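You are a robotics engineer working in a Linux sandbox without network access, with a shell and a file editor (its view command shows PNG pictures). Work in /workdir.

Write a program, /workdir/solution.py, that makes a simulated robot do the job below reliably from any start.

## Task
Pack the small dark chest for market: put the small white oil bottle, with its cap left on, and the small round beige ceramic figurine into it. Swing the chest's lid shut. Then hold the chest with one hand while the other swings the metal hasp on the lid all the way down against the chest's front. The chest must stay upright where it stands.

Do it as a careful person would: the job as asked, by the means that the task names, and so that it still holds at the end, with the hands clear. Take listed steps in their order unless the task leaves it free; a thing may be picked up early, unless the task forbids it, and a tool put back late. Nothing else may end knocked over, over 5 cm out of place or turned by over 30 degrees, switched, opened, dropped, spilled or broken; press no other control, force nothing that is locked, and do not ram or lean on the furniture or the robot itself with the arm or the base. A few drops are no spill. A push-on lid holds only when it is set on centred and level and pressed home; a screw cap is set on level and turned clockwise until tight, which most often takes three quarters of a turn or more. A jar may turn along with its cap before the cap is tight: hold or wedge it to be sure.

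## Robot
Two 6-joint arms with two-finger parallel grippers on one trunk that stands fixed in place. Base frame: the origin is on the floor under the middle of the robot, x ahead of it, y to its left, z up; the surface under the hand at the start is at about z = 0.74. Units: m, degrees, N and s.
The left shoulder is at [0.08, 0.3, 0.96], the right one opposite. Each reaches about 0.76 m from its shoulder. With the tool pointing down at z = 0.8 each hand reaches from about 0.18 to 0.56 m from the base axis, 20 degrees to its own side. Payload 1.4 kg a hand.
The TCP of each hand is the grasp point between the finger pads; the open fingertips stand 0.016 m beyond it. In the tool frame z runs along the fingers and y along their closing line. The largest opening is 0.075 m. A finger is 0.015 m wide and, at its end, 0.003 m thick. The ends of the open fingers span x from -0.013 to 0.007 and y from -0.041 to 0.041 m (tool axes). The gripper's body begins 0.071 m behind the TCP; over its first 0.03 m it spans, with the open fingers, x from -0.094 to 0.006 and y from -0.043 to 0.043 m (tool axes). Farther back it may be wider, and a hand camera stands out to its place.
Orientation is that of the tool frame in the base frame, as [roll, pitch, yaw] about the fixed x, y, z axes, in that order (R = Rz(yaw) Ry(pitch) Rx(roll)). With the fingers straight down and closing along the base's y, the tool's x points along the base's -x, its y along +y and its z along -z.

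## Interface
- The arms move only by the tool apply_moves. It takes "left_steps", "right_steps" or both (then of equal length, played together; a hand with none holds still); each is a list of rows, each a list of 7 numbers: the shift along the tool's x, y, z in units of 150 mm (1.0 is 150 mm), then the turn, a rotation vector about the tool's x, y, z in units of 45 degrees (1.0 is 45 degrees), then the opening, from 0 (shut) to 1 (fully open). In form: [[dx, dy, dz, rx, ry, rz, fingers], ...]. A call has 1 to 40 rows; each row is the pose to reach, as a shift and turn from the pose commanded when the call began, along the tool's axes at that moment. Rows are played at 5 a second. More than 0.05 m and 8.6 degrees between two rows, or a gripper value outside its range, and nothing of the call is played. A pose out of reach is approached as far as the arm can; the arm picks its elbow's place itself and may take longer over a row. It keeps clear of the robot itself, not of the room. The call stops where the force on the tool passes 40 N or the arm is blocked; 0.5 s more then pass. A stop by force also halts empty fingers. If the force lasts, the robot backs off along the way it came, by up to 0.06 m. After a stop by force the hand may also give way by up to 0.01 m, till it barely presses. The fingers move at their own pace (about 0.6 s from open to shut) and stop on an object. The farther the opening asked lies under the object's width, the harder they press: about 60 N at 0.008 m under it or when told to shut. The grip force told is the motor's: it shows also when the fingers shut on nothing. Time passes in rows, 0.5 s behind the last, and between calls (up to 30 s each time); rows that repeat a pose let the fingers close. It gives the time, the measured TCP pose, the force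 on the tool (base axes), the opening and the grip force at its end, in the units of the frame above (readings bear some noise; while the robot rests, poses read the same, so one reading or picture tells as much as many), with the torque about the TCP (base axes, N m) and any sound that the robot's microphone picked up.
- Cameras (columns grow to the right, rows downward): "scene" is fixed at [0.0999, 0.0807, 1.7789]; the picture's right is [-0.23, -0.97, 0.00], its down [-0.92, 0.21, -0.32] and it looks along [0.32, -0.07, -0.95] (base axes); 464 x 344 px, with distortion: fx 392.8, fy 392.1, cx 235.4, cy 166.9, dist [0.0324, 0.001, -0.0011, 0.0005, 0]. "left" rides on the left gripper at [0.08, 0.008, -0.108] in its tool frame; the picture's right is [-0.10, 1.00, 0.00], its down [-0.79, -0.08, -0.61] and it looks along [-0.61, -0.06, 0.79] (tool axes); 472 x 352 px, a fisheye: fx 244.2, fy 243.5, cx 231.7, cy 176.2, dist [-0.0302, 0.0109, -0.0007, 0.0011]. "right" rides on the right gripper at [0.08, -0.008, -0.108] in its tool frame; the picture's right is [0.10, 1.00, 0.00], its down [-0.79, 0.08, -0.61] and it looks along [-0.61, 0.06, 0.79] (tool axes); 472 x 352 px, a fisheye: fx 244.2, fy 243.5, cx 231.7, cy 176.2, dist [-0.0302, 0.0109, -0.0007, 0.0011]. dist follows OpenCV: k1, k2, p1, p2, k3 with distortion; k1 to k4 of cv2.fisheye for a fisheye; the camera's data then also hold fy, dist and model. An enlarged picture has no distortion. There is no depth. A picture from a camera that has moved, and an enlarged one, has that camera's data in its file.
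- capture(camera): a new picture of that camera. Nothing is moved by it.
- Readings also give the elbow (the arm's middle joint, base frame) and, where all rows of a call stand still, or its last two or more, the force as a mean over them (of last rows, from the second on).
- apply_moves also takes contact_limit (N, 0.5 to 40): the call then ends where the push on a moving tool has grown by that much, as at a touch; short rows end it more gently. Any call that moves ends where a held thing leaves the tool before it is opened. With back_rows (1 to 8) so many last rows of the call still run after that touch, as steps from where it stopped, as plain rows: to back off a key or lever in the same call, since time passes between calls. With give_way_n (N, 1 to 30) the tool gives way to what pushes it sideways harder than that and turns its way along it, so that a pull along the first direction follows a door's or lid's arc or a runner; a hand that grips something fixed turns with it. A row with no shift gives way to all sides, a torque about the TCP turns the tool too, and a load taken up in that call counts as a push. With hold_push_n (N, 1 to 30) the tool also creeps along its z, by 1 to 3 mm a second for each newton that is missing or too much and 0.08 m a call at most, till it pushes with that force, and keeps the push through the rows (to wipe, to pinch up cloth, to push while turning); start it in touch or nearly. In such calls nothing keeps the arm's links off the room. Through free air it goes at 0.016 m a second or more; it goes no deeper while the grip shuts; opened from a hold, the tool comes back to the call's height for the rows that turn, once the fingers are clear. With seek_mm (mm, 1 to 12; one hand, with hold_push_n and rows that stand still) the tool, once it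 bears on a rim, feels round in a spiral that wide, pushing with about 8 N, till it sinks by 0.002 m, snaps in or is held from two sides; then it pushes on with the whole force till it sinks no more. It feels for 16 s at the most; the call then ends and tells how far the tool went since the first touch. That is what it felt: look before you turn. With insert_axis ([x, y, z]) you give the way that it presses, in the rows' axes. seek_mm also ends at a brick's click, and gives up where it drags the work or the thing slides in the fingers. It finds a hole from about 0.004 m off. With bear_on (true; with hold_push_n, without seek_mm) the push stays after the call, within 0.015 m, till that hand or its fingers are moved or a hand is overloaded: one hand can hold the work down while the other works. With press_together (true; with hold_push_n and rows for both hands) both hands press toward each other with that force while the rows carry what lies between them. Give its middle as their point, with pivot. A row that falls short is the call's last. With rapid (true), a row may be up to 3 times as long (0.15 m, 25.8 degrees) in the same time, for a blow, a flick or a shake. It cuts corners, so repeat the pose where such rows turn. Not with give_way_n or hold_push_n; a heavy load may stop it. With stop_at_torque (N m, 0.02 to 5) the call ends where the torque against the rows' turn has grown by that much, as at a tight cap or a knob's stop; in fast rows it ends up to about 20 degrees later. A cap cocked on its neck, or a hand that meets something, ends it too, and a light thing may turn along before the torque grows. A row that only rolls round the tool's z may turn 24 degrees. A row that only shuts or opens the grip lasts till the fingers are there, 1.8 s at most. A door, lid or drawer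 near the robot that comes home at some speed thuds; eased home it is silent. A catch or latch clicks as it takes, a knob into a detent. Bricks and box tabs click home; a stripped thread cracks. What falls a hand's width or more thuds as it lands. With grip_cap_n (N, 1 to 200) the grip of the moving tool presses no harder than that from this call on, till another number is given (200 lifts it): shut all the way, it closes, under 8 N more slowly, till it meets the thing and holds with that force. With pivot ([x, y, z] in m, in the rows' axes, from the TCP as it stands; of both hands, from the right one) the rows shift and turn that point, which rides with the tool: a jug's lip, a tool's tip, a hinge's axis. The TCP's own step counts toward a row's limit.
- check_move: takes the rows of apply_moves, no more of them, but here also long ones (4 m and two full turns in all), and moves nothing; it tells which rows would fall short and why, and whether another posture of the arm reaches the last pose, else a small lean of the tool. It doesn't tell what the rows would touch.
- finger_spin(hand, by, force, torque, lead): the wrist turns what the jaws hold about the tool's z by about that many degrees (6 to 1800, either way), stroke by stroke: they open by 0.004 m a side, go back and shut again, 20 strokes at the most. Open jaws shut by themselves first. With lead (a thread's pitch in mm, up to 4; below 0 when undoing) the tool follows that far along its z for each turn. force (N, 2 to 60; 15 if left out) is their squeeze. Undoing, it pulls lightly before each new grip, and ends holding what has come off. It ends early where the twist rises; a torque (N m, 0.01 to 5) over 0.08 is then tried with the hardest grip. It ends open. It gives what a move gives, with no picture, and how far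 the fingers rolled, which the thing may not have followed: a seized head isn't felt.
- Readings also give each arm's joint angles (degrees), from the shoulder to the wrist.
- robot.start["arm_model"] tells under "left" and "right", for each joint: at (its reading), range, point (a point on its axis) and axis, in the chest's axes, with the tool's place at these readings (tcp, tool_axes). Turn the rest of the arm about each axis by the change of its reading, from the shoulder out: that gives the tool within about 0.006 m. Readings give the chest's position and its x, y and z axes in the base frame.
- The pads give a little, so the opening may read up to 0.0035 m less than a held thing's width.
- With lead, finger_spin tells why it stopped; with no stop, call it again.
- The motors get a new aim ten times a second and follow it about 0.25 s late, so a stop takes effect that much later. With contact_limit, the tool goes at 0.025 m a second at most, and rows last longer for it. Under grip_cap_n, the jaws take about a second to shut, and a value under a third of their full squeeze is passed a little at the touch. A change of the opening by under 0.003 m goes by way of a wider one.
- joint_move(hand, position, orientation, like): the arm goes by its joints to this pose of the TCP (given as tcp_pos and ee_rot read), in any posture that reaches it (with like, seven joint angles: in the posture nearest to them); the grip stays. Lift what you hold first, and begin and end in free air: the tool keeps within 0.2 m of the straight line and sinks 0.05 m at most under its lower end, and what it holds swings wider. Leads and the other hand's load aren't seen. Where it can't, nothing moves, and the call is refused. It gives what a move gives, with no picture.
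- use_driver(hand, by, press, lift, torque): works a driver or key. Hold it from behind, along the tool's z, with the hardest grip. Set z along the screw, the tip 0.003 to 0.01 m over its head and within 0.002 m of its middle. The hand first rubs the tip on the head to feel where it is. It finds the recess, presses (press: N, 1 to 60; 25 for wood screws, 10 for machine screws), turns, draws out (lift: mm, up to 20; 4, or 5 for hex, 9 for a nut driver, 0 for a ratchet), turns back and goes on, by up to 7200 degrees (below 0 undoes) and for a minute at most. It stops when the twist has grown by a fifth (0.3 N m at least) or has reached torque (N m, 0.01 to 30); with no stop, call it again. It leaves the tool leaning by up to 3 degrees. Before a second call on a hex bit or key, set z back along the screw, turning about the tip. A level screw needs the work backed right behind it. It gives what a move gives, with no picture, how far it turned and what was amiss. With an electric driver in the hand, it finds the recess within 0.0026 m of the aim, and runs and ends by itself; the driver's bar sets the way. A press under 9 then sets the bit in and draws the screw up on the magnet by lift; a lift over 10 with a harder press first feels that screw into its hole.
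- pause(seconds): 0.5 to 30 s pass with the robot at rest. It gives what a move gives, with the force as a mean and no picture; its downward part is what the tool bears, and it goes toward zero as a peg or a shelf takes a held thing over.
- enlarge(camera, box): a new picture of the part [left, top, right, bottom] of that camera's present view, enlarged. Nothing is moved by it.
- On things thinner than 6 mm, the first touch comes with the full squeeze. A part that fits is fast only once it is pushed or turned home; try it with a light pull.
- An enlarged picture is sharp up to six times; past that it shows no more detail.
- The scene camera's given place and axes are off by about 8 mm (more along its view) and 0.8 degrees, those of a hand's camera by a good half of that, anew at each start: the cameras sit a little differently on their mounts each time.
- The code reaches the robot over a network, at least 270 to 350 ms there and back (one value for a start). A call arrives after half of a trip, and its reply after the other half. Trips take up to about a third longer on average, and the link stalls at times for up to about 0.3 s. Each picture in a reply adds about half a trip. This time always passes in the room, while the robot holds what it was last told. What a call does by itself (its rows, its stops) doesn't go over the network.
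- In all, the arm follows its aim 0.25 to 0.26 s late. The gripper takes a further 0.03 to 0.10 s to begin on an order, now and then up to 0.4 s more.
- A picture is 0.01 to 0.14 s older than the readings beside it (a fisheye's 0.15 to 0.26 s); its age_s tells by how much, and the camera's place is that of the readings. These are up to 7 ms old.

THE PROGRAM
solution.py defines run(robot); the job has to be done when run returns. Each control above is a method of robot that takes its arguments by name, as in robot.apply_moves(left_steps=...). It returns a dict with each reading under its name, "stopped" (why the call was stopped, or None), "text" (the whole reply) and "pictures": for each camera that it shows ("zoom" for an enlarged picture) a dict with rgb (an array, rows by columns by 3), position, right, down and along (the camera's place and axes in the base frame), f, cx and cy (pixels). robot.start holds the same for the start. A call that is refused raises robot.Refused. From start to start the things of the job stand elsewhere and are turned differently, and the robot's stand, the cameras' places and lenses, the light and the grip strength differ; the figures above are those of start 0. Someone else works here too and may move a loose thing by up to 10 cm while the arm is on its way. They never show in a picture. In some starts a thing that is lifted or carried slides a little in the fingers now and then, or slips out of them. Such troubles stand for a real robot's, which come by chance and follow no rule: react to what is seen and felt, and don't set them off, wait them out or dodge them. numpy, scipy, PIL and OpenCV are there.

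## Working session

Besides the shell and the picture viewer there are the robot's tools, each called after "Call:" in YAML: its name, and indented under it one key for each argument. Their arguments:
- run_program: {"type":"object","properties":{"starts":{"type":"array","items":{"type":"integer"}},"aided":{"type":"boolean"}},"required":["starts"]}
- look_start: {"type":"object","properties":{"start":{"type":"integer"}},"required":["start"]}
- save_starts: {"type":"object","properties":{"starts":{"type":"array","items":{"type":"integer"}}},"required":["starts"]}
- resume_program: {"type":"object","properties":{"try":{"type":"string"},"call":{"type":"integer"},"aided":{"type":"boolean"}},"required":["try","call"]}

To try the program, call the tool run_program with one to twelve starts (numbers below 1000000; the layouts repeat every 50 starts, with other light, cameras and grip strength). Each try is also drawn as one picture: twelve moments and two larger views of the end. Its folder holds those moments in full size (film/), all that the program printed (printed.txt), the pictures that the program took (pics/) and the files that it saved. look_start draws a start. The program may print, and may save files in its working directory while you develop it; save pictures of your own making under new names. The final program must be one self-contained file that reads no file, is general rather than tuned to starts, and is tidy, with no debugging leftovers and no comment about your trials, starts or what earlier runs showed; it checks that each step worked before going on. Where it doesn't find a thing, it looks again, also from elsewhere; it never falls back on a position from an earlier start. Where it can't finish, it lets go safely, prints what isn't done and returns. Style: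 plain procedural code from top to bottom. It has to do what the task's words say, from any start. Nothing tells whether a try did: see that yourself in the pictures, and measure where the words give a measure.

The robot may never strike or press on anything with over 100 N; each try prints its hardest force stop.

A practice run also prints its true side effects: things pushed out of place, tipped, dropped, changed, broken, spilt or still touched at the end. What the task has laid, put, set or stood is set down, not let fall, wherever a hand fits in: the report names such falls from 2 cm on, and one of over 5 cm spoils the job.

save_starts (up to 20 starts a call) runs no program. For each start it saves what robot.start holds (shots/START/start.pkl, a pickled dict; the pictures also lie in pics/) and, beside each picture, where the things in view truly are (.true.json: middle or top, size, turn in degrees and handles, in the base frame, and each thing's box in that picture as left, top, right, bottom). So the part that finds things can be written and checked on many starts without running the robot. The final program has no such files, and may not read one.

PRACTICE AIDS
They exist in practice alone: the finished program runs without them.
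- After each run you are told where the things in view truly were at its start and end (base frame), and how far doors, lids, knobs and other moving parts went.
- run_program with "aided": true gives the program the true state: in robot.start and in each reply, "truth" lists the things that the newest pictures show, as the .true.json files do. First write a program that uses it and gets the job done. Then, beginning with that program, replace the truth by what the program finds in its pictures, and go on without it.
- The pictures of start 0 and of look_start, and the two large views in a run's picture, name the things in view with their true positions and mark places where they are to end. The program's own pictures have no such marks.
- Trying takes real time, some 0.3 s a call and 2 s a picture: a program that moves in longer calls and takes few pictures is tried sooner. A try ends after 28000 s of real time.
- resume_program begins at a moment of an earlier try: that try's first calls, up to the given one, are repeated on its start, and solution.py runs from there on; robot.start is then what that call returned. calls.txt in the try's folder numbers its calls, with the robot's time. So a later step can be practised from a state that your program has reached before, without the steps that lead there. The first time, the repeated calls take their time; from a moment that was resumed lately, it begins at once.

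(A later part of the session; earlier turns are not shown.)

Call:
run_program:
  starts: [40,41,42,43,44,45,46,47,48,49]
  aided: false

```text
start 40: the program ran to its end; ended at 297 s after 143 calls; force stops 0; side effects: none; picture: runs/058_start40/film.png
truly, at the start (base frame, m): cream hen figurine middle [0.337, 0.281, 0.777], turned -85.0 degrees; small dark chest middle [0.416, 0.035, 0.807], turned -90.0 degrees; small oil bottle middle [0.382, -0.135, 0.781], turned -90.0 degrees; chest lid middle [0.5, 0.035, 0.922], turned to 100.0 degrees (shut 0.0, open 100.0); chest hasp middle [0.522, 0.035, 1.0], turned to 120.0 degrees (shut 0.0, open 120.0); lid middle [0.382, -0.135, 0.818], turned -90.0 degrees; wire bow middle [0.598, 0.25, 0.75], turned -90.0 degrees; marker pen middle [0.58, -0.235, 0.749], turned -82.0 degrees; second fondant slice middle [0.4, 0.685, 0.784], turned -90.0 degrees; front end fondant slice middle [0.36, 0.685, 0.784], turned -90.0 degrees; third fondant slice middle [0.44, 0.685, 0.784], turned -90.0 degrees; rear end fondant slice middle [0.48, 0.685, 0.784], turned -90.0 degrees; green plastic board middle [0.44, 0.685, 0.746], turned -90.0 degrees
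truly, at the end (base frame, m): small dark chest middle [0.416, 0.033, 0.807], turned -89.0 degrees; chest lid middle [0.422, 0.033, 0.896], turned to -0.0 degrees (shut 0.0, open 100.0); chest hasp middle [0.366, 0.032, 0.854], turned to -0.0 degrees (shut 0.0, open 120.0); front end fondant slice middle [0.36, 0.685, 0.784], turned -90.0 degrees; second fondant slice middle [0.4, 0.685, 0.784], turned -90.0 degrees; third fondant slice middle [0.44, 0.685, 0.784], turned -90.0 degrees; green plastic board middle [0.44, 0.685, 0.746], turned -90.0 degrees; rear end fondant slice middle [0.48, 0.685, 0.784], turned -90.0 degrees; kitchen scale middle [0.39, -0.785, 0.749], turned -90.0 degrees
truly, parts that move: chest lid turns from 0 (shut) to 100 (open) degrees: 100 at the start, -0 to 100 on the way, -0 at the end; chest hasp turns from 0 (shut) to 120 (open) degrees: 120 at the start, -0 to 120 on the way, -0 at the end; kitchen scale tare button slides from 0 (shut) to 2 (open) mm: -0 at the start, -0 to -0 on the way, -0 at the end; opened carton left flap turns from 0 (shut) to 150 (open) degrees: -0 at the start, -0 to -0 on the way, -0 at the end; opened carton front flap turns from 0 (shut) to 150 (open) degrees: -0 at the start, -0 to -0 on the way, -0 at the end; taped carton front flap turns from 0 (shut) to 150 (open) degrees: -0 at the start, -0 to -0 on the way, -0 at the end
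Done.

start 41: the program ran to its end; ended at 321 s after 146 calls; force stops 0; side effects: none; picture: runs/058_start41/film.png
truly, at the start (base frame, m): cream hen figurine middle [0.428, 0.227, 0.777], turned 67.0 degrees; small dark chest middle [0.39, 0.071, 0.807], turned -90.0 degrees; small oil bottle middle [0.432, -0.053, 0.781], turned -90.0 degrees; chest lid middle [0.474, 0.071, 0.922], turned to 100.0 degrees (shut 0.0, open 100.0); chest hasp middle [0.496, 0.071, 1.0], turned to 120.0 degrees (shut 0.0, open 120.0); wire bow middle [0.648, 0.3, 0.75], turned -90.0 degrees; lid middle [0.432, -0.053, 0.818], turned -90.0 degrees; marker pen middle [0.63, -0.153, 0.749], turned -82.0 degrees; front end fondant slice middle [0.41, 0.735, 0.784], turned -90.0 degrees; second fondant slice middle [0.45, 0.735, 0.784], turned -90.0 degrees
truly, at the end (base frame, m): small dark chest middle [0.388, 0.071, 0.807], turned -89.0 degrees; chest lid middle [0.394, 0.071, 0.896], turned to -0.0 degrees (shut 0.0, open 100.0); chest hasp middle [0.339, 0.071, 0.854], turned to -0.0 degrees (shut 0.0, open 120.0); kitchen scale middle [0.44, -0.735, 0.749], turned -90.0 degrees; green plastic board middle [0.49, 0.735, 0.746], turned -90.0 degrees; rear end fondant slice middle [0.53, 0.735, 0.784], turned -90.0 degrees
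truly, parts that move: chest lid turns from 0 (shut) to 100 (open) degrees: 100 at the start, -0 to 100 on the way, -0 at the end; chest hasp turns from 0 (shut) to 120 (open) degrees: 120 at the start, -0 to 120 on the way, -0 at the end; taped carton front flap turns from 0 (shut) to 150 (open) degrees: -0 at the start, -0 to -0 on the way, -0 at the end
packing the figurine: the figurine is no longer where it was seen
Done.

start 42: the program ran to its end; ended at 273 s after 128 calls; force stops 0; side effects: none; picture: runs/058_start42/film.png
truly, at the start (base frame, m): cream hen figurine middle [0.569, 0.254, 0.777], turned -162.0 degrees; small dark chest middle [0.516, 0.075, 0.807], turned -90.0 degrees; small oil bottle middle [0.482, -0.095, 0.781], turned -90.0 degrees; chest lid middle [0.6, 0.075, 0.922], turned to 100.0 degrees (shut 0.0, open 100.0); chest hasp middle [0.622, 0.075, 1.0], turned to 120.0 degrees (shut 0.0, open 120.0); lid middle [0.482, -0.095, 0.818], turned -90.0 degrees; wire bow middle [0.698, 0.25, 0.75], turned -90.0 degrees; marker pen middle [0.68, -0.195, 0.749], turned -82.0 degrees; front end fondant slice middle [0.46, 0.685, 0.784], turned -90.0 degrees; second fondant slice middle [0.5, 0.685, 0.784], turned -90.0 degrees; third fondant slice middle [0.54, 0.685, 0.784], turned -90.0 degrees; green plastic board middle [0.54, 0.685, 0.746], turned -90.0 degrees; rear end fondant slice middle [0.58, 0.685, 0.784], turned -90.0 degrees
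truly, at the end (base frame, m): small dark chest middle [0.514, 0.075, 0.807], turned -89.0 degrees; chest lid middle [0.52, 0.075, 0.896], turned to -0.0 degrees (shut 0.0, open 100.0); chest hasp middle [0.465, 0.074, 0.854], turned to -0.0 degrees (shut 0.0, open 120.0); front end fondant slice middle [0.46, 0.685, 0.784], turned -90.0 degrees; second fondant slice middle [0.5, 0.685, 0.784], turned -90.0 degrees; third fondant slice middle [0.54, 0.685, 0.784], turned -90.0 degrees; green plastic board middle [0.54, 0.685, 0.746], turned -90.0 degrees; kitchen scale middle [0.49, -0.785, 0.749], turned -90.0 degrees
truly, parts that move: chest lid turns from 0 (shut) to 100 (open) degrees: 100 at the start, -0 to 100 on the way, -0 at the end; chest hasp turns from 0 (shut) to 120 (open) degrees: 120 at the start, -0 to 120 on the way, -0 at the end; kitchen scale tare button slides from 0 (shut) to 2 (open) mm: -0 at the start, -0 to -0 on the way, -0 at the end; taped carton front flap turns from 0 (shut) to 150 (open) degrees: -0 at the start, -0 to -0 on the way, -0 at the end; taped carton right flap turns from 0 (shut) to 150 (open) degrees: -0 at the start, -0 to -0 on the way, -0 at the end; taped carton left flap turns from 0 (shut) to 150 (open) degrees: -0 at the start, -0 to -0 on the way, -0 at the end
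Done.

start 43: the program ran to its end; ended at 297 s after 145 calls; force stops 0; side effects: none; picture: runs/058_start43/film.png
truly, at the start (base frame, m): cream hen figurine middle [0.369, 0.243, 0.777], turned 0.0 degrees; small dark chest middle [0.396, -0.041, 0.807], turned -91.0 degrees; small oil bottle middle [0.362, -0.17, 0.781], turned -90.0 degrees; chest lid middle [0.48, -0.042, 0.922], turned to 100.0 degrees (shut 0.0, open 100.0); chest hasp middle [0.502, -0.043, 1.0], turned to 120.0 degrees (shut 0.0, open 120.0); lid middle [0.362, -0.17, 0.818], turned -90.0 degrees; marker pen middle [0.56, -0.27, 0.749], turned -82.0 degrees; wire bow middle [0.648, 0.3, 0.75], turned -90.0 degrees; front end fondant slice middle [0.41, 0.735, 0.784], turned -90.0 degrees; second fondant slice middle [0.45, 0.735, 0.784], turned -90.0 degrees
truly, at the end (base frame, m): small dark chest middle [0.393, -0.039, 0.807], turned -93.0 degrees; chest lid middle [0.399, -0.039, 0.896], turned to -0.0 degrees (shut 0.0, open 100.0); chest hasp middle [0.344, -0.037, 0.854], turned to -0.0 degrees (shut 0.0, open 120.0); kitchen scale middle [0.44, -0.735, 0.749], turned -90.0 degrees; green plastic board middle [0.49, 0.735, 0.746], turned -90.0 degrees
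truly, parts that move: chest lid turns from 0 (shut) to 100 (open) degrees: 100 at the start, -0 to 100 on the way, -0 at the end; chest hasp turns from 0 (shut) to 120 (open) degrees: 120 at the start, 0 to 120 on the way, -0 at the end; opened carton front flap turns from 0 (shut) to 150 (open) degrees: -0 at the start, -0 to -0 on the way, -0 at the end; opened carton left flap turns from 0 (shut) to 150 (open) degrees: -0 at the start, -0 to -0 on the way, -0 at the end
Done.

start 44: the program ran to its end; ended at 276 s after 132 calls; force stops 0; side effects: none; picture: runs/058_start44/film.png
truly, at the start (base frame, m): cream hen figurine middle [0.412, 0.238, 0.777], turned 90.0 degrees; small dark chest middle [0.466, 0.071, 0.807], turned -90.0 degrees; small oil bottle middle [0.432, -0.099, 0.781], turned -90.0 degrees; chest lid middle [0.55, 0.071, 0.922], turned to 100.0 degrees (shut 0.0, open 100.0); chest hasp middle [0.572, 0.071, 1.0], turned to 120.0 degrees (shut 0.0, open 120.0); lid middle [0.432, -0.099, 0.818], turned -90.0 degrees; wire bow middle [0.648, 0.3, 0.75], turned -90.0 degrees; marker pen middle [0.63, -0.199, 0.749], turned -82.0 degrees
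truly, at the end (base frame, m): small dark chest middle [0.463, 0.072, 0.807], turned -89.0 degrees; chest lid middle [0.469, 0.072, 0.896], turned to -0.0 degrees (shut 0.0, open 100.0); chest hasp middle [0.414, 0.071, 0.854], turned to -0.0 degrees (shut 0.0, open 120.0); kitchen scale middle [0.44, -0.735, 0.749], turned -90.0 degrees; green plastic board middle [0.49, 0.735, 0.746], turned -90.0 degrees
truly, parts that move: chest lid turns from 0 (shut) to 100 (open) degrees: 100 at the start, -0 to 100 on the way, -0 at the end; chest hasp turns from 0 (shut) to 120 (open) degrees: 120 at the start, -0 to 120 on the way, -0 at the end; taped carton front flap turns from 0 (shut) to 150 (open) degrees: -0 at the start, -0 to -0 on the way, -0 at the end; taped carton right flap turns from 0 (shut) to 150 (open) degrees: -0 at the start, -0 to -0 on the way, -0 at the end
Done.

start 45: the program ran to its end; ended at 671 s after 336 calls; force stops 0; side effects: none; picture: runs/058_start45/film.png
truly, at the start (base frame, m): cream hen figurine middle [0.432, 0.197, 0.777], turned 127.0 degrees; small dark chest middle [0.416, 0.075, 0.807], turned -90.0 degrees; small oil bottle middle [0.382, -0.095, 0.781], turned -90.0 degrees; chest lid middle [0.5, 0.075, 0.922], turned to 100.0 degrees (shut 0.0, open 100.0); chest hasp middle [0.522, 0.075, 1.0], turned to 120.0 degrees (shut 0.0, open 120.0); wire bow middle [0.598, 0.3, 0.75], turned -90.0 degrees; lid middle [0.382, -0.095, 0.818], turned -90.0 degrees; marker pen middle [0.58, -0.195, 0.749], turned -82.0 degrees; top wax paper sheet middle [0.664, -0.593, 0.741]; middle wax paper sheet middle [0.663, -0.595, 0.741]; bottom wax paper sheet middle [0.662, -0.597, 0.74]; second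 fondant slice middle [0.4, 0.735, 0.784], turned -90.0 degrees; front end fondant slice middle [0.36, 0.735, 0.784], turned -90.0 degrees; third fondant slice middle [0.44, 0.735, 0.784], turned -90.0 degrees
truly, at the end (base frame, m): small dark chest middle [0.436, 0.065, 0.807], turned -88.0 degrees; chest lid middle [0.441, 0.065, 0.896], turned to -0.0 degrees (shut 0.0, open 100.0); chest hasp middle [0.386, 0.063, 0.854], turned to -0.0 degrees (shut 0.0, open 120.0); kitchen scale middle [0.39, -0.735, 0.749], turned -90.0 degrees
truly, parts that move: chest lid turns from 0 (shut) to 100 (open) degrees: 100 at the start, -0 to 100 on the way, -0 at the end; chest hasp turns from 0 (shut) to 120 (open) degrees: 120 at the start, -0 to 120 on the way, -0 at the end; taped carton front flap turns from 0 (shut) to 150 (open) degrees: -0 at the start, -0 to -0 on the way, -0 at the end; kitchen scale tare button slides from 0 (shut) to 2 (open) mm: -0 at the start, -0 to -0 on the way, -0 at the end; taped carton right flap turns from 0 (shut) to 150 (open) degrees: -0 at the start, -0 to -0 on the way, -0 at the end
packing the figurine: a move ended early: stopped in row 11 (left hand): the held thing left the tool; the commanded pose is now the measured one
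packing the figurine: the left hand does not get to where it is sent
packing the figurine: the left hand does not get to where it is sent
packing the figurine: the left hand does not get to where it is sent
packing the figurine: the left hand does not get to where it is sent
packing the figurine: a move ended early: the left hand does not reach that far
packing the figurine: the figurine is no longer where it was seen
Done.

start 46: the program ran to its end; ended at 281 s after 141 calls; force stops 0; side effects: none; picture: runs/058_start46/film.png
truly, at the start (base frame, m): cream hen figurine middle [0.444, 0.092, 0.777], turned 174.0 degrees; small dark chest middle [0.432, -0.05, 0.807], turned -90.0 degrees; small oil bottle middle [0.398, -0.22, 0.781], turned -90.0 degrees; chest lid middle [0.516, -0.05, 0.922], turned to 100.0 degrees (shut 0.0, open 100.0); chest hasp middle [0.538, -0.05, 1.0], turned to 120.0 degrees (shut 0.0, open 120.0); lid middle [0.398, -0.22, 0.818], turned -90.0 degrees; marker pen middle [0.596, -0.32, 0.749], turned -82.0 degrees; wire bow middle [0.648, 0.25, 0.75], turned -90.0 degrees; front end fondant slice middle [0.41, 0.685, 0.784], turned -90.0 degrees; second fondant slice middle [0.45, 0.685, 0.784], turned -90.0 degrees; third fondant slice middle [0.49, 0.685, 0.784], turned -90.0 degrees; rear end fondant slice middle [0.53, 0.685, 0.784], turned -90.0 degrees; green plastic board middle [0.49, 0.685, 0.746], turned -90.0 degrees
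truly, at the end (base frame, m): small dark chest middle [0.432, -0.051, 0.807], turned -90.0 degrees; chest lid middle [0.438, -0.051, 0.896], turned to -0.0 degrees (shut 0.0, open 100.0); chest hasp middle [0.382, -0.051, 0.854], turned to -0.0 degrees (shut 0.0, open 120.0); green plastic board middle [0.49, 0.685, 0.746], turned -90.0 degrees; kitchen scale middle [0.44, -0.785, 0.749], turned -90.0 degrees
truly, parts that move: chest lid turns from 0 (shut) to 100 (open) degrees: 100 at the start, -0 to 100 on the way, -0 at the end; chest hasp turns from 0 (shut) to 120 (open) degrees: 120 at the start, -0 to 120 on the way, -0 at the end; opened carton front flap turns from 0 (shut) to 150 (open) degrees: -0 at the start, -0 to -0 on the way, -0 at the end; opened carton left flap turns from 0 (shut) to 150 (open) degrees: -0 at the start, -0 to -0 on the way, -0 at the end; opened carton right flap turns from 0 (shut) to 150 (open) degrees: -0 at the start, -0 to -0 on the way, -0 at the end; kitchen scale tare button slides from 0 (shut) to 2 (open) mm: -0 at the start, -0 to -0 on the way, -0 at the end
Done.

start 47: the program ran to its end; ended at 282 s after 129 calls; force stops 0; side effects: none; picture: runs/058_start47/film.png
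truly, at the start (base frame, m): cream hen figurine middle [0.379, 0.218, 0.777], turned 112.0 degrees; small dark chest middle [0.394, 0.045, 0.807], turned -95.0 degrees; small oil bottle middle [0.343, -0.17, 0.781], turned -90.0 degrees; chest lid middle [0.478, 0.037, 0.922], turned to 100.0 degrees (shut 0.0, open 100.0); chest hasp middle [0.499, 0.036, 1.0], turned to 120.0 degrees (shut 0.0, open 120.0); lid middle [0.343, -0.17, 0.818], turned -90.0 degrees; marker pen middle [0.541, -0.27, 0.749], turned -82.0 degrees; wire bow middle [0.648, 0.3, 0.75], turned -90.0 degrees; front end fondant slice middle [0.41, 0.735, 0.784], turned -90.0 degrees
truly, at the end (base frame, m): small dark chest middle [0.393, 0.045, 0.807], turned -95.0 degrees; chest lid middle [0.399, 0.044, 0.896], turned to -0.0 degrees (shut 0.0, open 100.0); chest hasp middle [0.343, 0.049, 0.854], turned to -0.0 degrees (shut 0.0, open 120.0); kitchen scale tare button middle [0.364, -0.79, 0.759], slid to -0.0 (shut 0.0, open 0.002); front end fondant slice middle [0.41, 0.735, 0.784], turned -90.0 degrees; kitchen scale middle [0.44, -0.735, 0.749], turned -90.0 degrees; second fondant slice middle [0.45, 0.735, 0.784], turned -90.0 degrees; green plastic board middle [0.49, 0.735, 0.746], turned -90.0 degrees
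truly, parts that move: chest lid turns from 0 (shut) to 100 (open) degrees: 100 at the start, -0 to 100 on the way, -0 at the end; chest hasp turns from 0 (shut) to 120 (open) degrees: 120 at the start, -0 to 120 on the way, -0 at the end; kitchen scale tare button slides from 0 (shut) to 2 (open) mm: -0 at the start, -0 to -0 on the way, -0 at the end; opened carton front flap turns from 0 (shut) to 150 (open) degrees: -0 at the start, -0 to -0 on the way, -0 at the end; opened carton left flap turns from 0 (shut) to 150 (open) degrees: -0 at the start, -0 to -0 on the way, -0 at the end
Done.

start 48: the program ran to its end; ended at 295 s after 141 calls; force stops 0; side effects: none; picture: runs/058_start48/film.png
truly, at the start (base frame, m): cream hen figurine middle [0.426, 0.139, 0.777], turned 140.0 degrees; small dark chest middle [0.476, -0.019, 0.807], turned -42.0 degrees; small oil bottle middle [0.585, -0.15, 0.781], turned -45.0 degrees; chest lid middle [0.533, 0.043, 0.922], turned to 100.0 degrees (shut 0.0, open 100.0); chest hasp middle [0.547, 0.059, 1.0], turned to 120.0 degrees (shut 0.0, open 120.0); wire bow middle [0.458, 0.387, 0.75], turned -45.0 degrees; lid middle [0.585, -0.15, 0.818], turned -45.0 degrees; taped carton front flap middle [0.656, 0.621, 0.985], turned to -0.0 degrees (shut 0.0, open 150.0)
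truly, at the end (base frame, m): small dark chest middle [0.477, -0.023, 0.807], turned -42.0 degrees; chest lid middle [0.481, -0.018, 0.896], turned to -0.0 degrees (shut 0.0, open 100.0); chest hasp middle [0.444, -0.06, 0.854], turned to -0.0 degrees (shut 0.0, open 120.0); green plastic board middle [0.039, 0.583, 0.746], turned -45.0 degrees; wire bow middle [0.458, 0.387, 0.75], turned -45.0 degrees; taped carton front flap middle [0.656, 0.621, 0.985], turned to -0.0 degrees (shut 0.0, open 150.0)
truly, parts that move: chest lid turns from 0 (shut) to 100 (open) degrees: 100 at the start, -0 to 100 on the way, -0 at the end; chest hasp turns from 0 (shut) to 120 (open) degrees: 120 at the start, -0 to 120 on the way, -0 at the end; taped carton front flap turns from 0 (shut) to 150 (open) degrees: -0 at the start, -0 to -0 on the way, -0 at the end
Done.

start 49: the program ran to its end; ended at 264 s after 127 calls; force stops 0; side effects: none; picture: runs/058_start49/film.png
truly, at the start (base frame, m): cream hen figurine middle [0.502, 0.17, 0.777], turned -149.0 degrees; small dark chest middle [0.616, 0.0, 0.807], turned -90.0 degrees; small oil bottle middle [0.582, -0.17, 0.781], turned -90.0 degrees; chest lid middle [0.7, 0.0, 0.922], turned to 100.0 degrees (shut 0.0, open 100.0); chest hasp middle [0.722, 0.0, 1.0], turned to 120.0 degrees (shut 0.0, open 120.0); lid middle [0.582, -0.17, 0.818], turned -90.0 degrees; wire bow middle [0.698, 0.3, 0.75], turned -90.0 degrees; marker pen middle [0.78, -0.27, 0.749], turned -82.0 degrees
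truly, at the end (base frame, m): small dark chest middle [0.615, 0.0, 0.807], turned -90.0 degrees; chest lid middle [0.621, 0.0, 0.896], turned to -0.0 degrees (shut 0.0, open 100.0); chest hasp middle [0.566, 0.0, 0.854], turned to -0.0 degrees (shut 0.0, open 120.0); front end fondant slice middle [0.46, 0.735, 0.784], turned -90.0 degrees; kitchen scale middle [0.49, -0.735, 0.749], turned -90.0 degrees; second fondant slice middle [0.5, 0.735, 0.784], turned -90.0 degrees; third fondant slice middle [0.54, 0.735, 0.784], turned -90.0 degrees; green plastic board middle [0.54, 0.735, 0.746], turned -90.0 degrees
truly, parts that move: chest lid turns from 0 (shut) to 100 (open) degrees: 100 at the start, -0 to 100 on the way, -0 at the end; chest hasp turns from 0 (shut) to 120 (open) degrees: 120 at the start, -0 to 120 on the way, -0 at the end; opened carton front flap turns from 0 (shut) to 150 (open) degrees: -0 at the start, -0 to -0 on the way, -0 at the end; opened carton left flap turns from 0 (shut) to 150 (open) degrees: -0 at the start, -0 to -0 on the way, -0 at the end; kitchen scale tare button slides from 0 (shut) to 2 (open) mm: -0 at the start, -0 to -0 on the way, -0 at the end; taped carton front flap turns from 0 (shut) to 150 (open) degrees: -0 at the start, -0 to -0 on the way, -0 at the end; taped carton right flap turns from 0 (shut) to 150 (open) degrees: -0 at the start, -0 to -0 on the way, -0 at the end; taped carton left flap turns from 0 (shut) to 150 (open) degrees: -0 at the start, -0 to -0 on the way, -0 at the end
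Done.
```

```bash
cd /workdir && ls runs | tail -15 && ls runs/058_start45 runs/058_start45/pics | head -120 && cat runs/058_start45/printed.txt
```

```text
057_start528
057_start531
057_start532
057_start536
057_start538
058_start40
058_start41
058_start42
058_start43
058_start44
058_start45
058_start46
058_start47
058_start48
058_start49
runs/058_start45:
calls.txt
film
film.png
pics
printed.txt
solution.py

runs/058_start45/pics:
000_left.json
000_left.png
000_right.json
000_right.png
000_scene.json
000_scene.png
002_scene.json
002_scene.png
003_zoom.json
003_zoom.png
004_scene.json
004_scene.png
005_zoom.json
005_zoom.png
006_scene.json
006_scene.png
007_zoom.json
007_zoom.png
008_zoom.json
008_zoom.png
009_scene.json
009_scene.png
010_zoom.json
010_zoom.png
013_left.json
013_left.png
014_zoom.json
014_zoom.png
019_zoom.json
019_zoom.png
021_zoom.json
021_zoom.png
026_zoom.json
026_zoom.png
029_left.json
029_left.png
031_left.json
031_left.png
032_zoom.json
032_zoom.png
036_left.json
036_left.png
038_left.json
038_left.png
042_left.json
042_left.png
054_zoom.json
054_zoom.png
055_zoom.json
055_zoom.png
056_zoom.json
056_zoom.png
057_scene.json
057_scene.png
058_zoom.json
058_zoom.png
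061_left.json
061_left.png
062_zoom.json
062_zoom.png
065_zoom.json
065_zoom.png
067_zoom.json
067_zoom.png
074_zoom.json
074_zoom.png
081_zoom.json
081_zoom.png
082_scene.json
082_scene.png
083_zoom.json
083_zoom.png
086_left.json
086_left.png
087_zoom.json
087_zoom.png
089_zoom.json
089_zoom.png
093_zoom.json
093_zoom.png
097_zoom.json
097_zoom.png
101_left.json
101_left.png
102_zoom.json
102_zoom.png
116_left.json
116_left.png
117_zoom.json
117_zoom.png
130_left.json
130_left.png
131_zoom.json
131_zoom.png
144_left.json
144_left.png
145_zoom.json
145_zoom.png
157_left.json
157_left.png
158_zoom.json
158_zoom.png
169_zoom.json
169_zoom.png
170_scene.json
170_scene.png
171_zoom.json
171_zoom.png
173_left.json
173_left.png
174_zoom.json
packing the figurine: a move ended early: stopped in row 11 (left hand): the held thing left the tool; the commanded pose is now the measured one
packing the figurine: the left hand does not get to where it is sent
packing the figurine: the left hand does not get to where it is sent
packing the figurine: the left hand does not get to where it is sent
packing the figurine: the left hand does not get to where it is sent
packing the figurine: a move ended early: the left hand does not reach that far
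packing the figurine: the figurine is no longer where it was seen
Done.
```

```bash
cd /workdir && wc -l dev/* solution.py && cat runs/058_start45/calls.txt | head -340 | cut -c1-160
```

```text
    80 dev/base.py
    15 dev/inject.py
    98 dev/old_p1.py
   186 dev/old_p2.py
   167 dev/p1_geometry.py
   285 dev/p2_vision.py
   186 dev/p3_arms.py
   296 dev/p4_look.py
   213 dev/p5_plan.py
   285 dev/p6_job.py
    66 dev/tail.py
    36 dev/x1.py
    21 dev/x2.py
    23 dev/x3.py
    30 dev/x4.py
    29 dev/x5.py
    30 dev/x6.py
  1400 solution.py
  3446 total
1 3.3 s apply_moves
2 3.6 s capture
3 6.5 s enlarge
4 7.2 s capture
5 7.7 s enlarge
6 8.8 s capture
7 9.2 s enlarge
8 10.4 s enlarge
9 11.2 s capture
10 11.7 s enlarge
11 22.6 s apply_moves
12 22.9 s capture
13 23.6 s enlarge
14 27.5 s apply_moves
15 28.8 s apply_moves
16 30.0 s apply_moves
17 30.3 s enlarge
18 32.0 s apply_moves
19 32.3 s enlarge
20 33.8 s apply_moves
21 37.0 s apply_moves
22 39.2 s apply_moves
23 39.5 s enlarge
24 45.2 s apply_moves
25 45.5 s capture
26 47.3 s apply_moves
27 47.5 s capture
28 48.2 s enlarge
29 50.1 s apply_moves
30 51.5 s apply_moves
31 51.8 s capture
32 54.6 s apply_moves
33 54.9 s capture
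34 57.1 s apply_moves
35 58.3 s apply_moves
36 58.6 s capture
37 60.5 s apply_moves
38 61.7 s apply_moves
39 63.1 s apply_moves
40 64.3 s apply_moves
41 65.7 s apply_moves
42 68.4 s apply_moves
43 71.4 s apply_moves
44 78.8 s apply_moves
45 79.1 s enlarge
46 79.9 s enlarge
47 80.5 s enlarge
48 81.2 s capture
49 81.7 s enlarge
50 93.0 s apply_moves
51 93.4 s capture
52 94.1 s enlarge
53 98.7 s apply_moves
54 98.9 s enlarge
55 100.6 s apply_moves
56 100.9 s enlarge
57 102.4 s apply_moves
58 103.6 s apply_moves
59 104.8 s apply_moves
60 108.0 s apply_moves
61 110.0 s apply_moves
62 110.3 s enlarge
63 113.8 s apply_moves
64 119.9 s apply_moves
65 120.9 s joint_move
66 121.9 s joint_move
67 122.2 s enlarge
68 123.0 s capture
69 123.5 s enlarge
70 131.2 s apply_moves
71 131.5 s capture
72 132.2 s enlarge
73 135.8 s apply_moves
74 136.1 s enlarge
75 137.7 s apply_moves
76 138.9 s apply_moves
77 139.2 s enlarge
78 140.7 s apply_moves
79 143.9 s apply_moves
80 146.1 s apply_moves
81 146.4 s enlarge
82 155.3 s apply_moves
83 155.6 s capture
84 156.3 s enlarge
85 158.4 s apply_moves
86 159.6 s apply_moves
87 160.8 s apply_moves
88 163.2 s apply_moves
89 164.8 s apply_moves
90 166.4 s apply_moves
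91 167.9 s apply_moves
92 171.7 s apply_moves
93 172.8 s joint_move
94 173.8 s joint_move
95 177.4 s apply_moves
96 177.7 s capture
97 178.4 s enlarge
98 180.3 s apply_moves
99 181.5 s apply_moves
100 184.1 s apply_moves
101 185.7 s apply_moves
102 187.3 s apply_moves
103 188.9 s apply_moves
104 192.5 s apply_moves
105 193.6 s joint_move
106 194.6 s joint_move
107 198.2 s apply_moves
108 198.5 s capture
109 199.3 s enlarge
110 201.2 s apply_moves
111 202.6 s apply_moves
112 205.2 s apply_moves
113 206.8 s apply_moves
114 208.4 s apply_moves
115 210.0 s apply_moves
116 213.6 s apply_moves
117 214.7 s joint_move
118 215.7 s joint_move
119 219.3 s apply_moves
120 219.6 s capture
121 220.4 s enlarge
122 222.3 s apply_moves
123 223.5 s apply_moves
124 226.1 s apply_moves
125 227.7 s apply_moves
126 229.3 s apply_moves
127 230.9 s apply_moves
128 234.5 s apply_moves
129 235.5 s joint_move
130 236.5 s joint_move
131 240.2 s apply_moves
132 240.5 s capture
133 241.1 s enlarge
134 243.1 s apply_moves
135 245.7 s apply_moves
136 247.1 s apply_moves
137 248.5 s apply_moves
138 249.9 s apply_moves
139 252.5 s apply_moves
140 255.5 s apply_moves
141 262.6 s apply_moves
142 262.9 s enlarge
143 263.6 s capture
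144 264.1 s enlarge
145 272.6 s apply_moves
146 272.9 s capture
147 273.6 s enlarge
148 281.2 s apply_moves
149 289.4 s apply_moves
150 290.4 s joint_move
151 291.4 s joint_move
152 291.7 s enlarge
153 292.6 s capture
154 293.0 s enlarge
155 300.9 s apply_moves
156 301.2 s capture
157 301.9 s enlarge
158 305.1 s apply_moves
159 305.4 s enlarge
160 307.1 s apply_moves
161 307.4 s enlarge
162 308.9 s apply_moves
163 312.1 s apply_moves
164 314.3 s apply_moves
165 314.6 s enlarge
166 319.5 s apply_moves
167 319.8 s capture
168 320.4 s enlarge
169 322.3 s apply_moves
170 323.5 s apply_moves
171 326.1 s apply_moves
172 327.3 s apply_moves
173 328.5 s apply_moves
174 331.1 s apply_moves
175 334.2 s apply_moves
176 341.0 s apply_moves
177 341.3 s enlarge
178 342.0 s capture
179 342.4 s enlarge
180 351.0 s apply_moves
181 351.3 s capture
182 352.0 s enlarge
183 355.2 s apply_moves
184 356.4 s apply_moves
185 356.7 s enlarge
186 358.4 s apply_moves
187 358.7 s enlarge
188 360.1 s apply_moves
189 361.4 s apply_moves
190 362.6 s apply_moves
191 363.8 s apply_moves
192 367.2 s apply_moves
193 369.2 s apply_moves
194 369.6 s enlarge
195 372.6 s apply_moves
196 372.9 s capture
197 373.6 s enlarge
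198 375.5 s apply_moves
199 376.7 s apply_moves
200 377.9 s apply_moves
201 380.5 s apply_moves
202 381.7 s apply_moves
203 384.3 s apply_moves
204 387.3 s apply_moves
205 394.1 s apply_moves
206 394.4 s enlarge
207 395.1 s capture
208 395.6 s enlarge
209 402.2 s apply_moves
210 402.6 s enlarge
211 405.8 s apply_moves
212 407.1 s apply_moves
213 408.2 s apply_moves
214 409.6 s apply_moves
215 409.9 s enlarge
216 411.6 s apply_moves
217 414.2 s apply_moves
218 417.0 s apply_moves
219 419.8 s apply_moves
220 420.2 s enlarge
221 426.1 s apply_moves
222 427.1 s joint_move
223 428.1 s joint_move
224 428.4 s enlarge
225 429.1 s capture
226 429.6 s enlarge
227 435.6 s apply_moves
228 435.9 s capture
229 436.6 s enlarge
230 439.8 s apply_moves
231 441.0 s apply_moves
232 441.3 s enlarge
233 442.9 s apply_moves
234 443.2 s enlarge
235 444.7 s apply_moves
236 448.1 s apply_moves
237 450.3 s apply_moves
238 450.6 s enlarge
239 459.5 s apply_moves
240 461.2 s apply_moves
241 461.4 s capture
242 462.1 s enlarge
243 464.0 s apply_moves
244 465.4 s apply_moves
245 468.0 s apply_moves
246 470.6 s apply_moves
247 473.6 s apply_moves
248 478.9 s apply_moves
249 479.3 s enlarge
250 480.1 s capture
251 480.5 s enlarge
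252 489.6 s apply_moves
253 489.9 s capture
254 490.6 s enlarge
255 495.5 s apply_moves
256 496.7 s apply_moves
257 497.1 s enlarge
258 498.7 s apply_moves
259 499.0 s enlarge
260 500.5 s apply_moves
261 503.9 s apply_moves
262 505.9 s apply_moves
263 506.2 s enlarge
264 512.6 s apply_moves
265 512.9 s capture
266 514.5 s apply_moves
267 515.9 s apply_moves
268 516.3 s capture
269 517.0 s enlarge
270 519.0 s apply_moves
271 520.2 s apply_moves
272 521.4 s apply_moves
273 522.8 s apply_moves
274 523.1 s capture
275 525.5 s apply_moves
276 526.9 s apply_moves
277 527.2 s capture
278 529.4 s apply_moves
279 530.6 s apply_moves
280 532.0 s apply_moves
281 532.2 s capture
282 534.2 s apply_moves
283 535.6 s apply_moves
284 536.8 s apply_moves
285 537.1 s capture
286 539.1 s apply_moves
287 541.3 s apply_moves
288 544.3 s apply_moves
289 550.0 s apply_moves
290 550.3 s enlarge
291 551.0 s enlarge
292 551.6 s enlarge
293 559.7 s apply_moves
294 559.9 s capture
295 562.0 s apply_moves
296 562.4 s capture
297 564.4 s apply_moves
298 570.3 s apply_moves
299 570.6 s capture
300 572.8 s apply_moves
301 579.0 s apply_moves
302 580.9 s apply_moves
303 585.9 s apply_moves
304 593.7 s apply_moves
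305 595.7 s apply_moves
306 601.4 s apply_moves
307 607.2 s apply_moves
308 607.5 s enlarge
309 608.3 s enlarge
310 614.6 s apply_moves
311 614.8 s capture
312 617.0 s apply_moves
313 618.2 s apply_moves
314 618.5 s capture
315 624.7 s apply_moves
316 625.0 s capture
317 626.8 s apply_moves
318 627.1 s capture
319 629.5 s apply_moves
320 631.2 s apply_moves
321 634.2 s apply_moves
322 638.8 s apply_moves
323 641.6 s apply_moves
324 643.2 s apply_moves
325 643.5 s capture
326 648.1 s apply_moves
327 649.5 s apply_moves
328 650.8 s apply_moves
329 652.0 s apply_moves
330 653.6 s apply_moves
331 655.8 s apply_moves
332 658.0 s apply_moves
333 663.2 s apply_moves
334 669.9 s apply_moves
335 670.2 s enlarge
336 670.9 s enlarge
```

View /workdir/runs/058_start45/film.png

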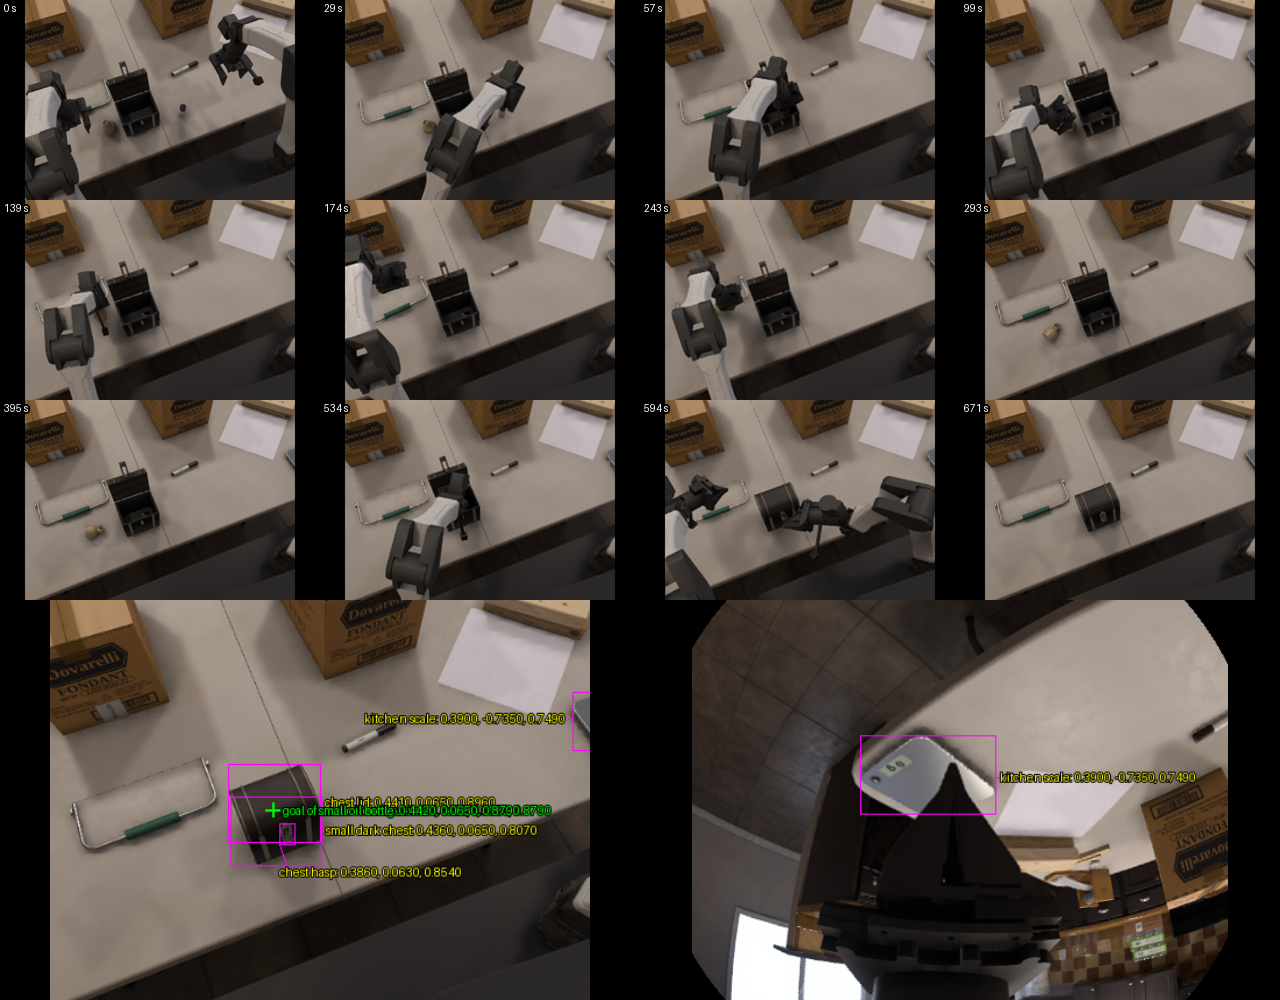

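```bash
cd /workdir && ls runs/058_start45/pics/*.png | xargs -n1 basename | tr '\n' ' '; echo; ls runs/058_start45/film; cat mont.py; cat build.py
```

```text
000_left.png 000_right.png 000_scene.png 002_scene.png 003_zoom.png 004_scene.png 005_zoom.png 006_scene.png 007_zoom.png 008_zoom.png 009_scene.png 010_zoom.png 013_left.png 014_zoom.png 019_zoom.png 021_zoom.png 026_zoom.png 029_left.png 031_left.png 032_zoom.png 036_left.png 038_left.png 042_left.png 054_zoom.png 055_zoom.png 056_zoom.png 057_scene.png 058_zoom.png 061_left.png 062_zoom.png 065_zoom.png 067_zoom.png 074_zoom.png 081_zoom.png 082_scene.png 083_zoom.png 086_left.png 087_zoom.png 089_zoom.png 093_zoom.png 097_zoom.png 101_left.png 102_zoom.png 116_left.png 117_zoom.png 130_left.png 131_zoom.png 144_left.png 145_zoom.png 157_left.png 158_zoom.png 169_zoom.png 170_scene.png 171_zoom.png 173_left.png 174_zoom.png 180_zoom.png 181_scene.png 182_zoom.png 184_left.png 185_zoom.png 187_zoom.png 189_zoom.png 194_zoom.png 196_left.png 197_zoom.png 207_zoom.png 208_scene.png 209_zoom.png 211_left.png 212_zoom.png 215_zoom.png 217_zoom.png 225_zoom.png 227_left.png 228_zoom.png 238_zoom.png 239_scene.png 240_zoom.png 242_zoom.png 247_zoom.png 253_zoom.png 257_zoom.png 258_scene.png 259_zoom.png 261_left.png 262_zoom.png 265_zoom.png 267_zoom.png 271_zoom.png 275_left.png 276_zoom.png 283_zoom.png 284_scene.png 285_zoom.png 287_left.png 288_zoom.png 291_zoom.png 293_zoom.png 298_zoom.png 300_left.png 303_left.png 304_zoom.png 309_left.png 312_left.png 316_left.png 321_left.png 326_zoom.png 327_zoom.png 328_zoom.png 330_left.png 332_left.png 336_right.png 346_zoom.png 347_zoom.png 349_left.png 352_left.png 354_right.png 357_right.png 364_right.png 375_zoom.png 376_zoom.png 
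00_0s.png
01_29s.png
02_57s.png
03_99s.png
04_139s.png
05_174s.png
06_243s.png
07_293s.png
08_395s.png
09_534s.png
10_594s.png
11_671s.png
import sys
from PIL import Image, ImageDraw
import numpy as np
def mont(files,out,cols=3,scale=1.0,gamma=1.0,label=True):
    ims=[Image.open(f).convert('RGB') for f in files]
    if gamma!=1: ims=[Image.fromarray((255*(np.asarray(i)/255.)**gamma).astype('uint8')) for i in ims]
    ims=[i.resize((int(i.width*scale),int(i.height*scale)),Image.LANCZOS) for i in ims]
    w=max(i.width for i in ims);h=max(i.height for i in ims)
    rows=(len(ims)+cols-1)//cols
    m=Image.new('RGB',(w*cols,h*rows))
    for k,i in enumerate(ims):
        if label: ImageDraw.Draw(i).text((3,3),'/'.join(files[k].split('/')[-3::2]),fill=(255,255,0))
        m.paste(i,((k%cols)*w,(k//cols)*h))
    m.save(out)
if __name__=='__main__':
    mont(sys.argv[5:],sys.argv[1],int(sys.argv[2]),float(sys.argv[3]),float(sys.argv[4]))
import glob,sys
src=''.join(open(f).read() for f in sorted(glob.glob('/workdir/dev/p[0-9]_*.py')))
if sys.argv[1:]==['final']: src=''.join(l for l in src.splitlines(True) if not l.rstrip().endswith('# DEV'))
else: src+=open('/workdir/dev/tail.py').read()
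compile(src,'solution.py','exec'); open('/workdir/solution.py','w').write(src); print(len(src.splitlines()),'lines')
```

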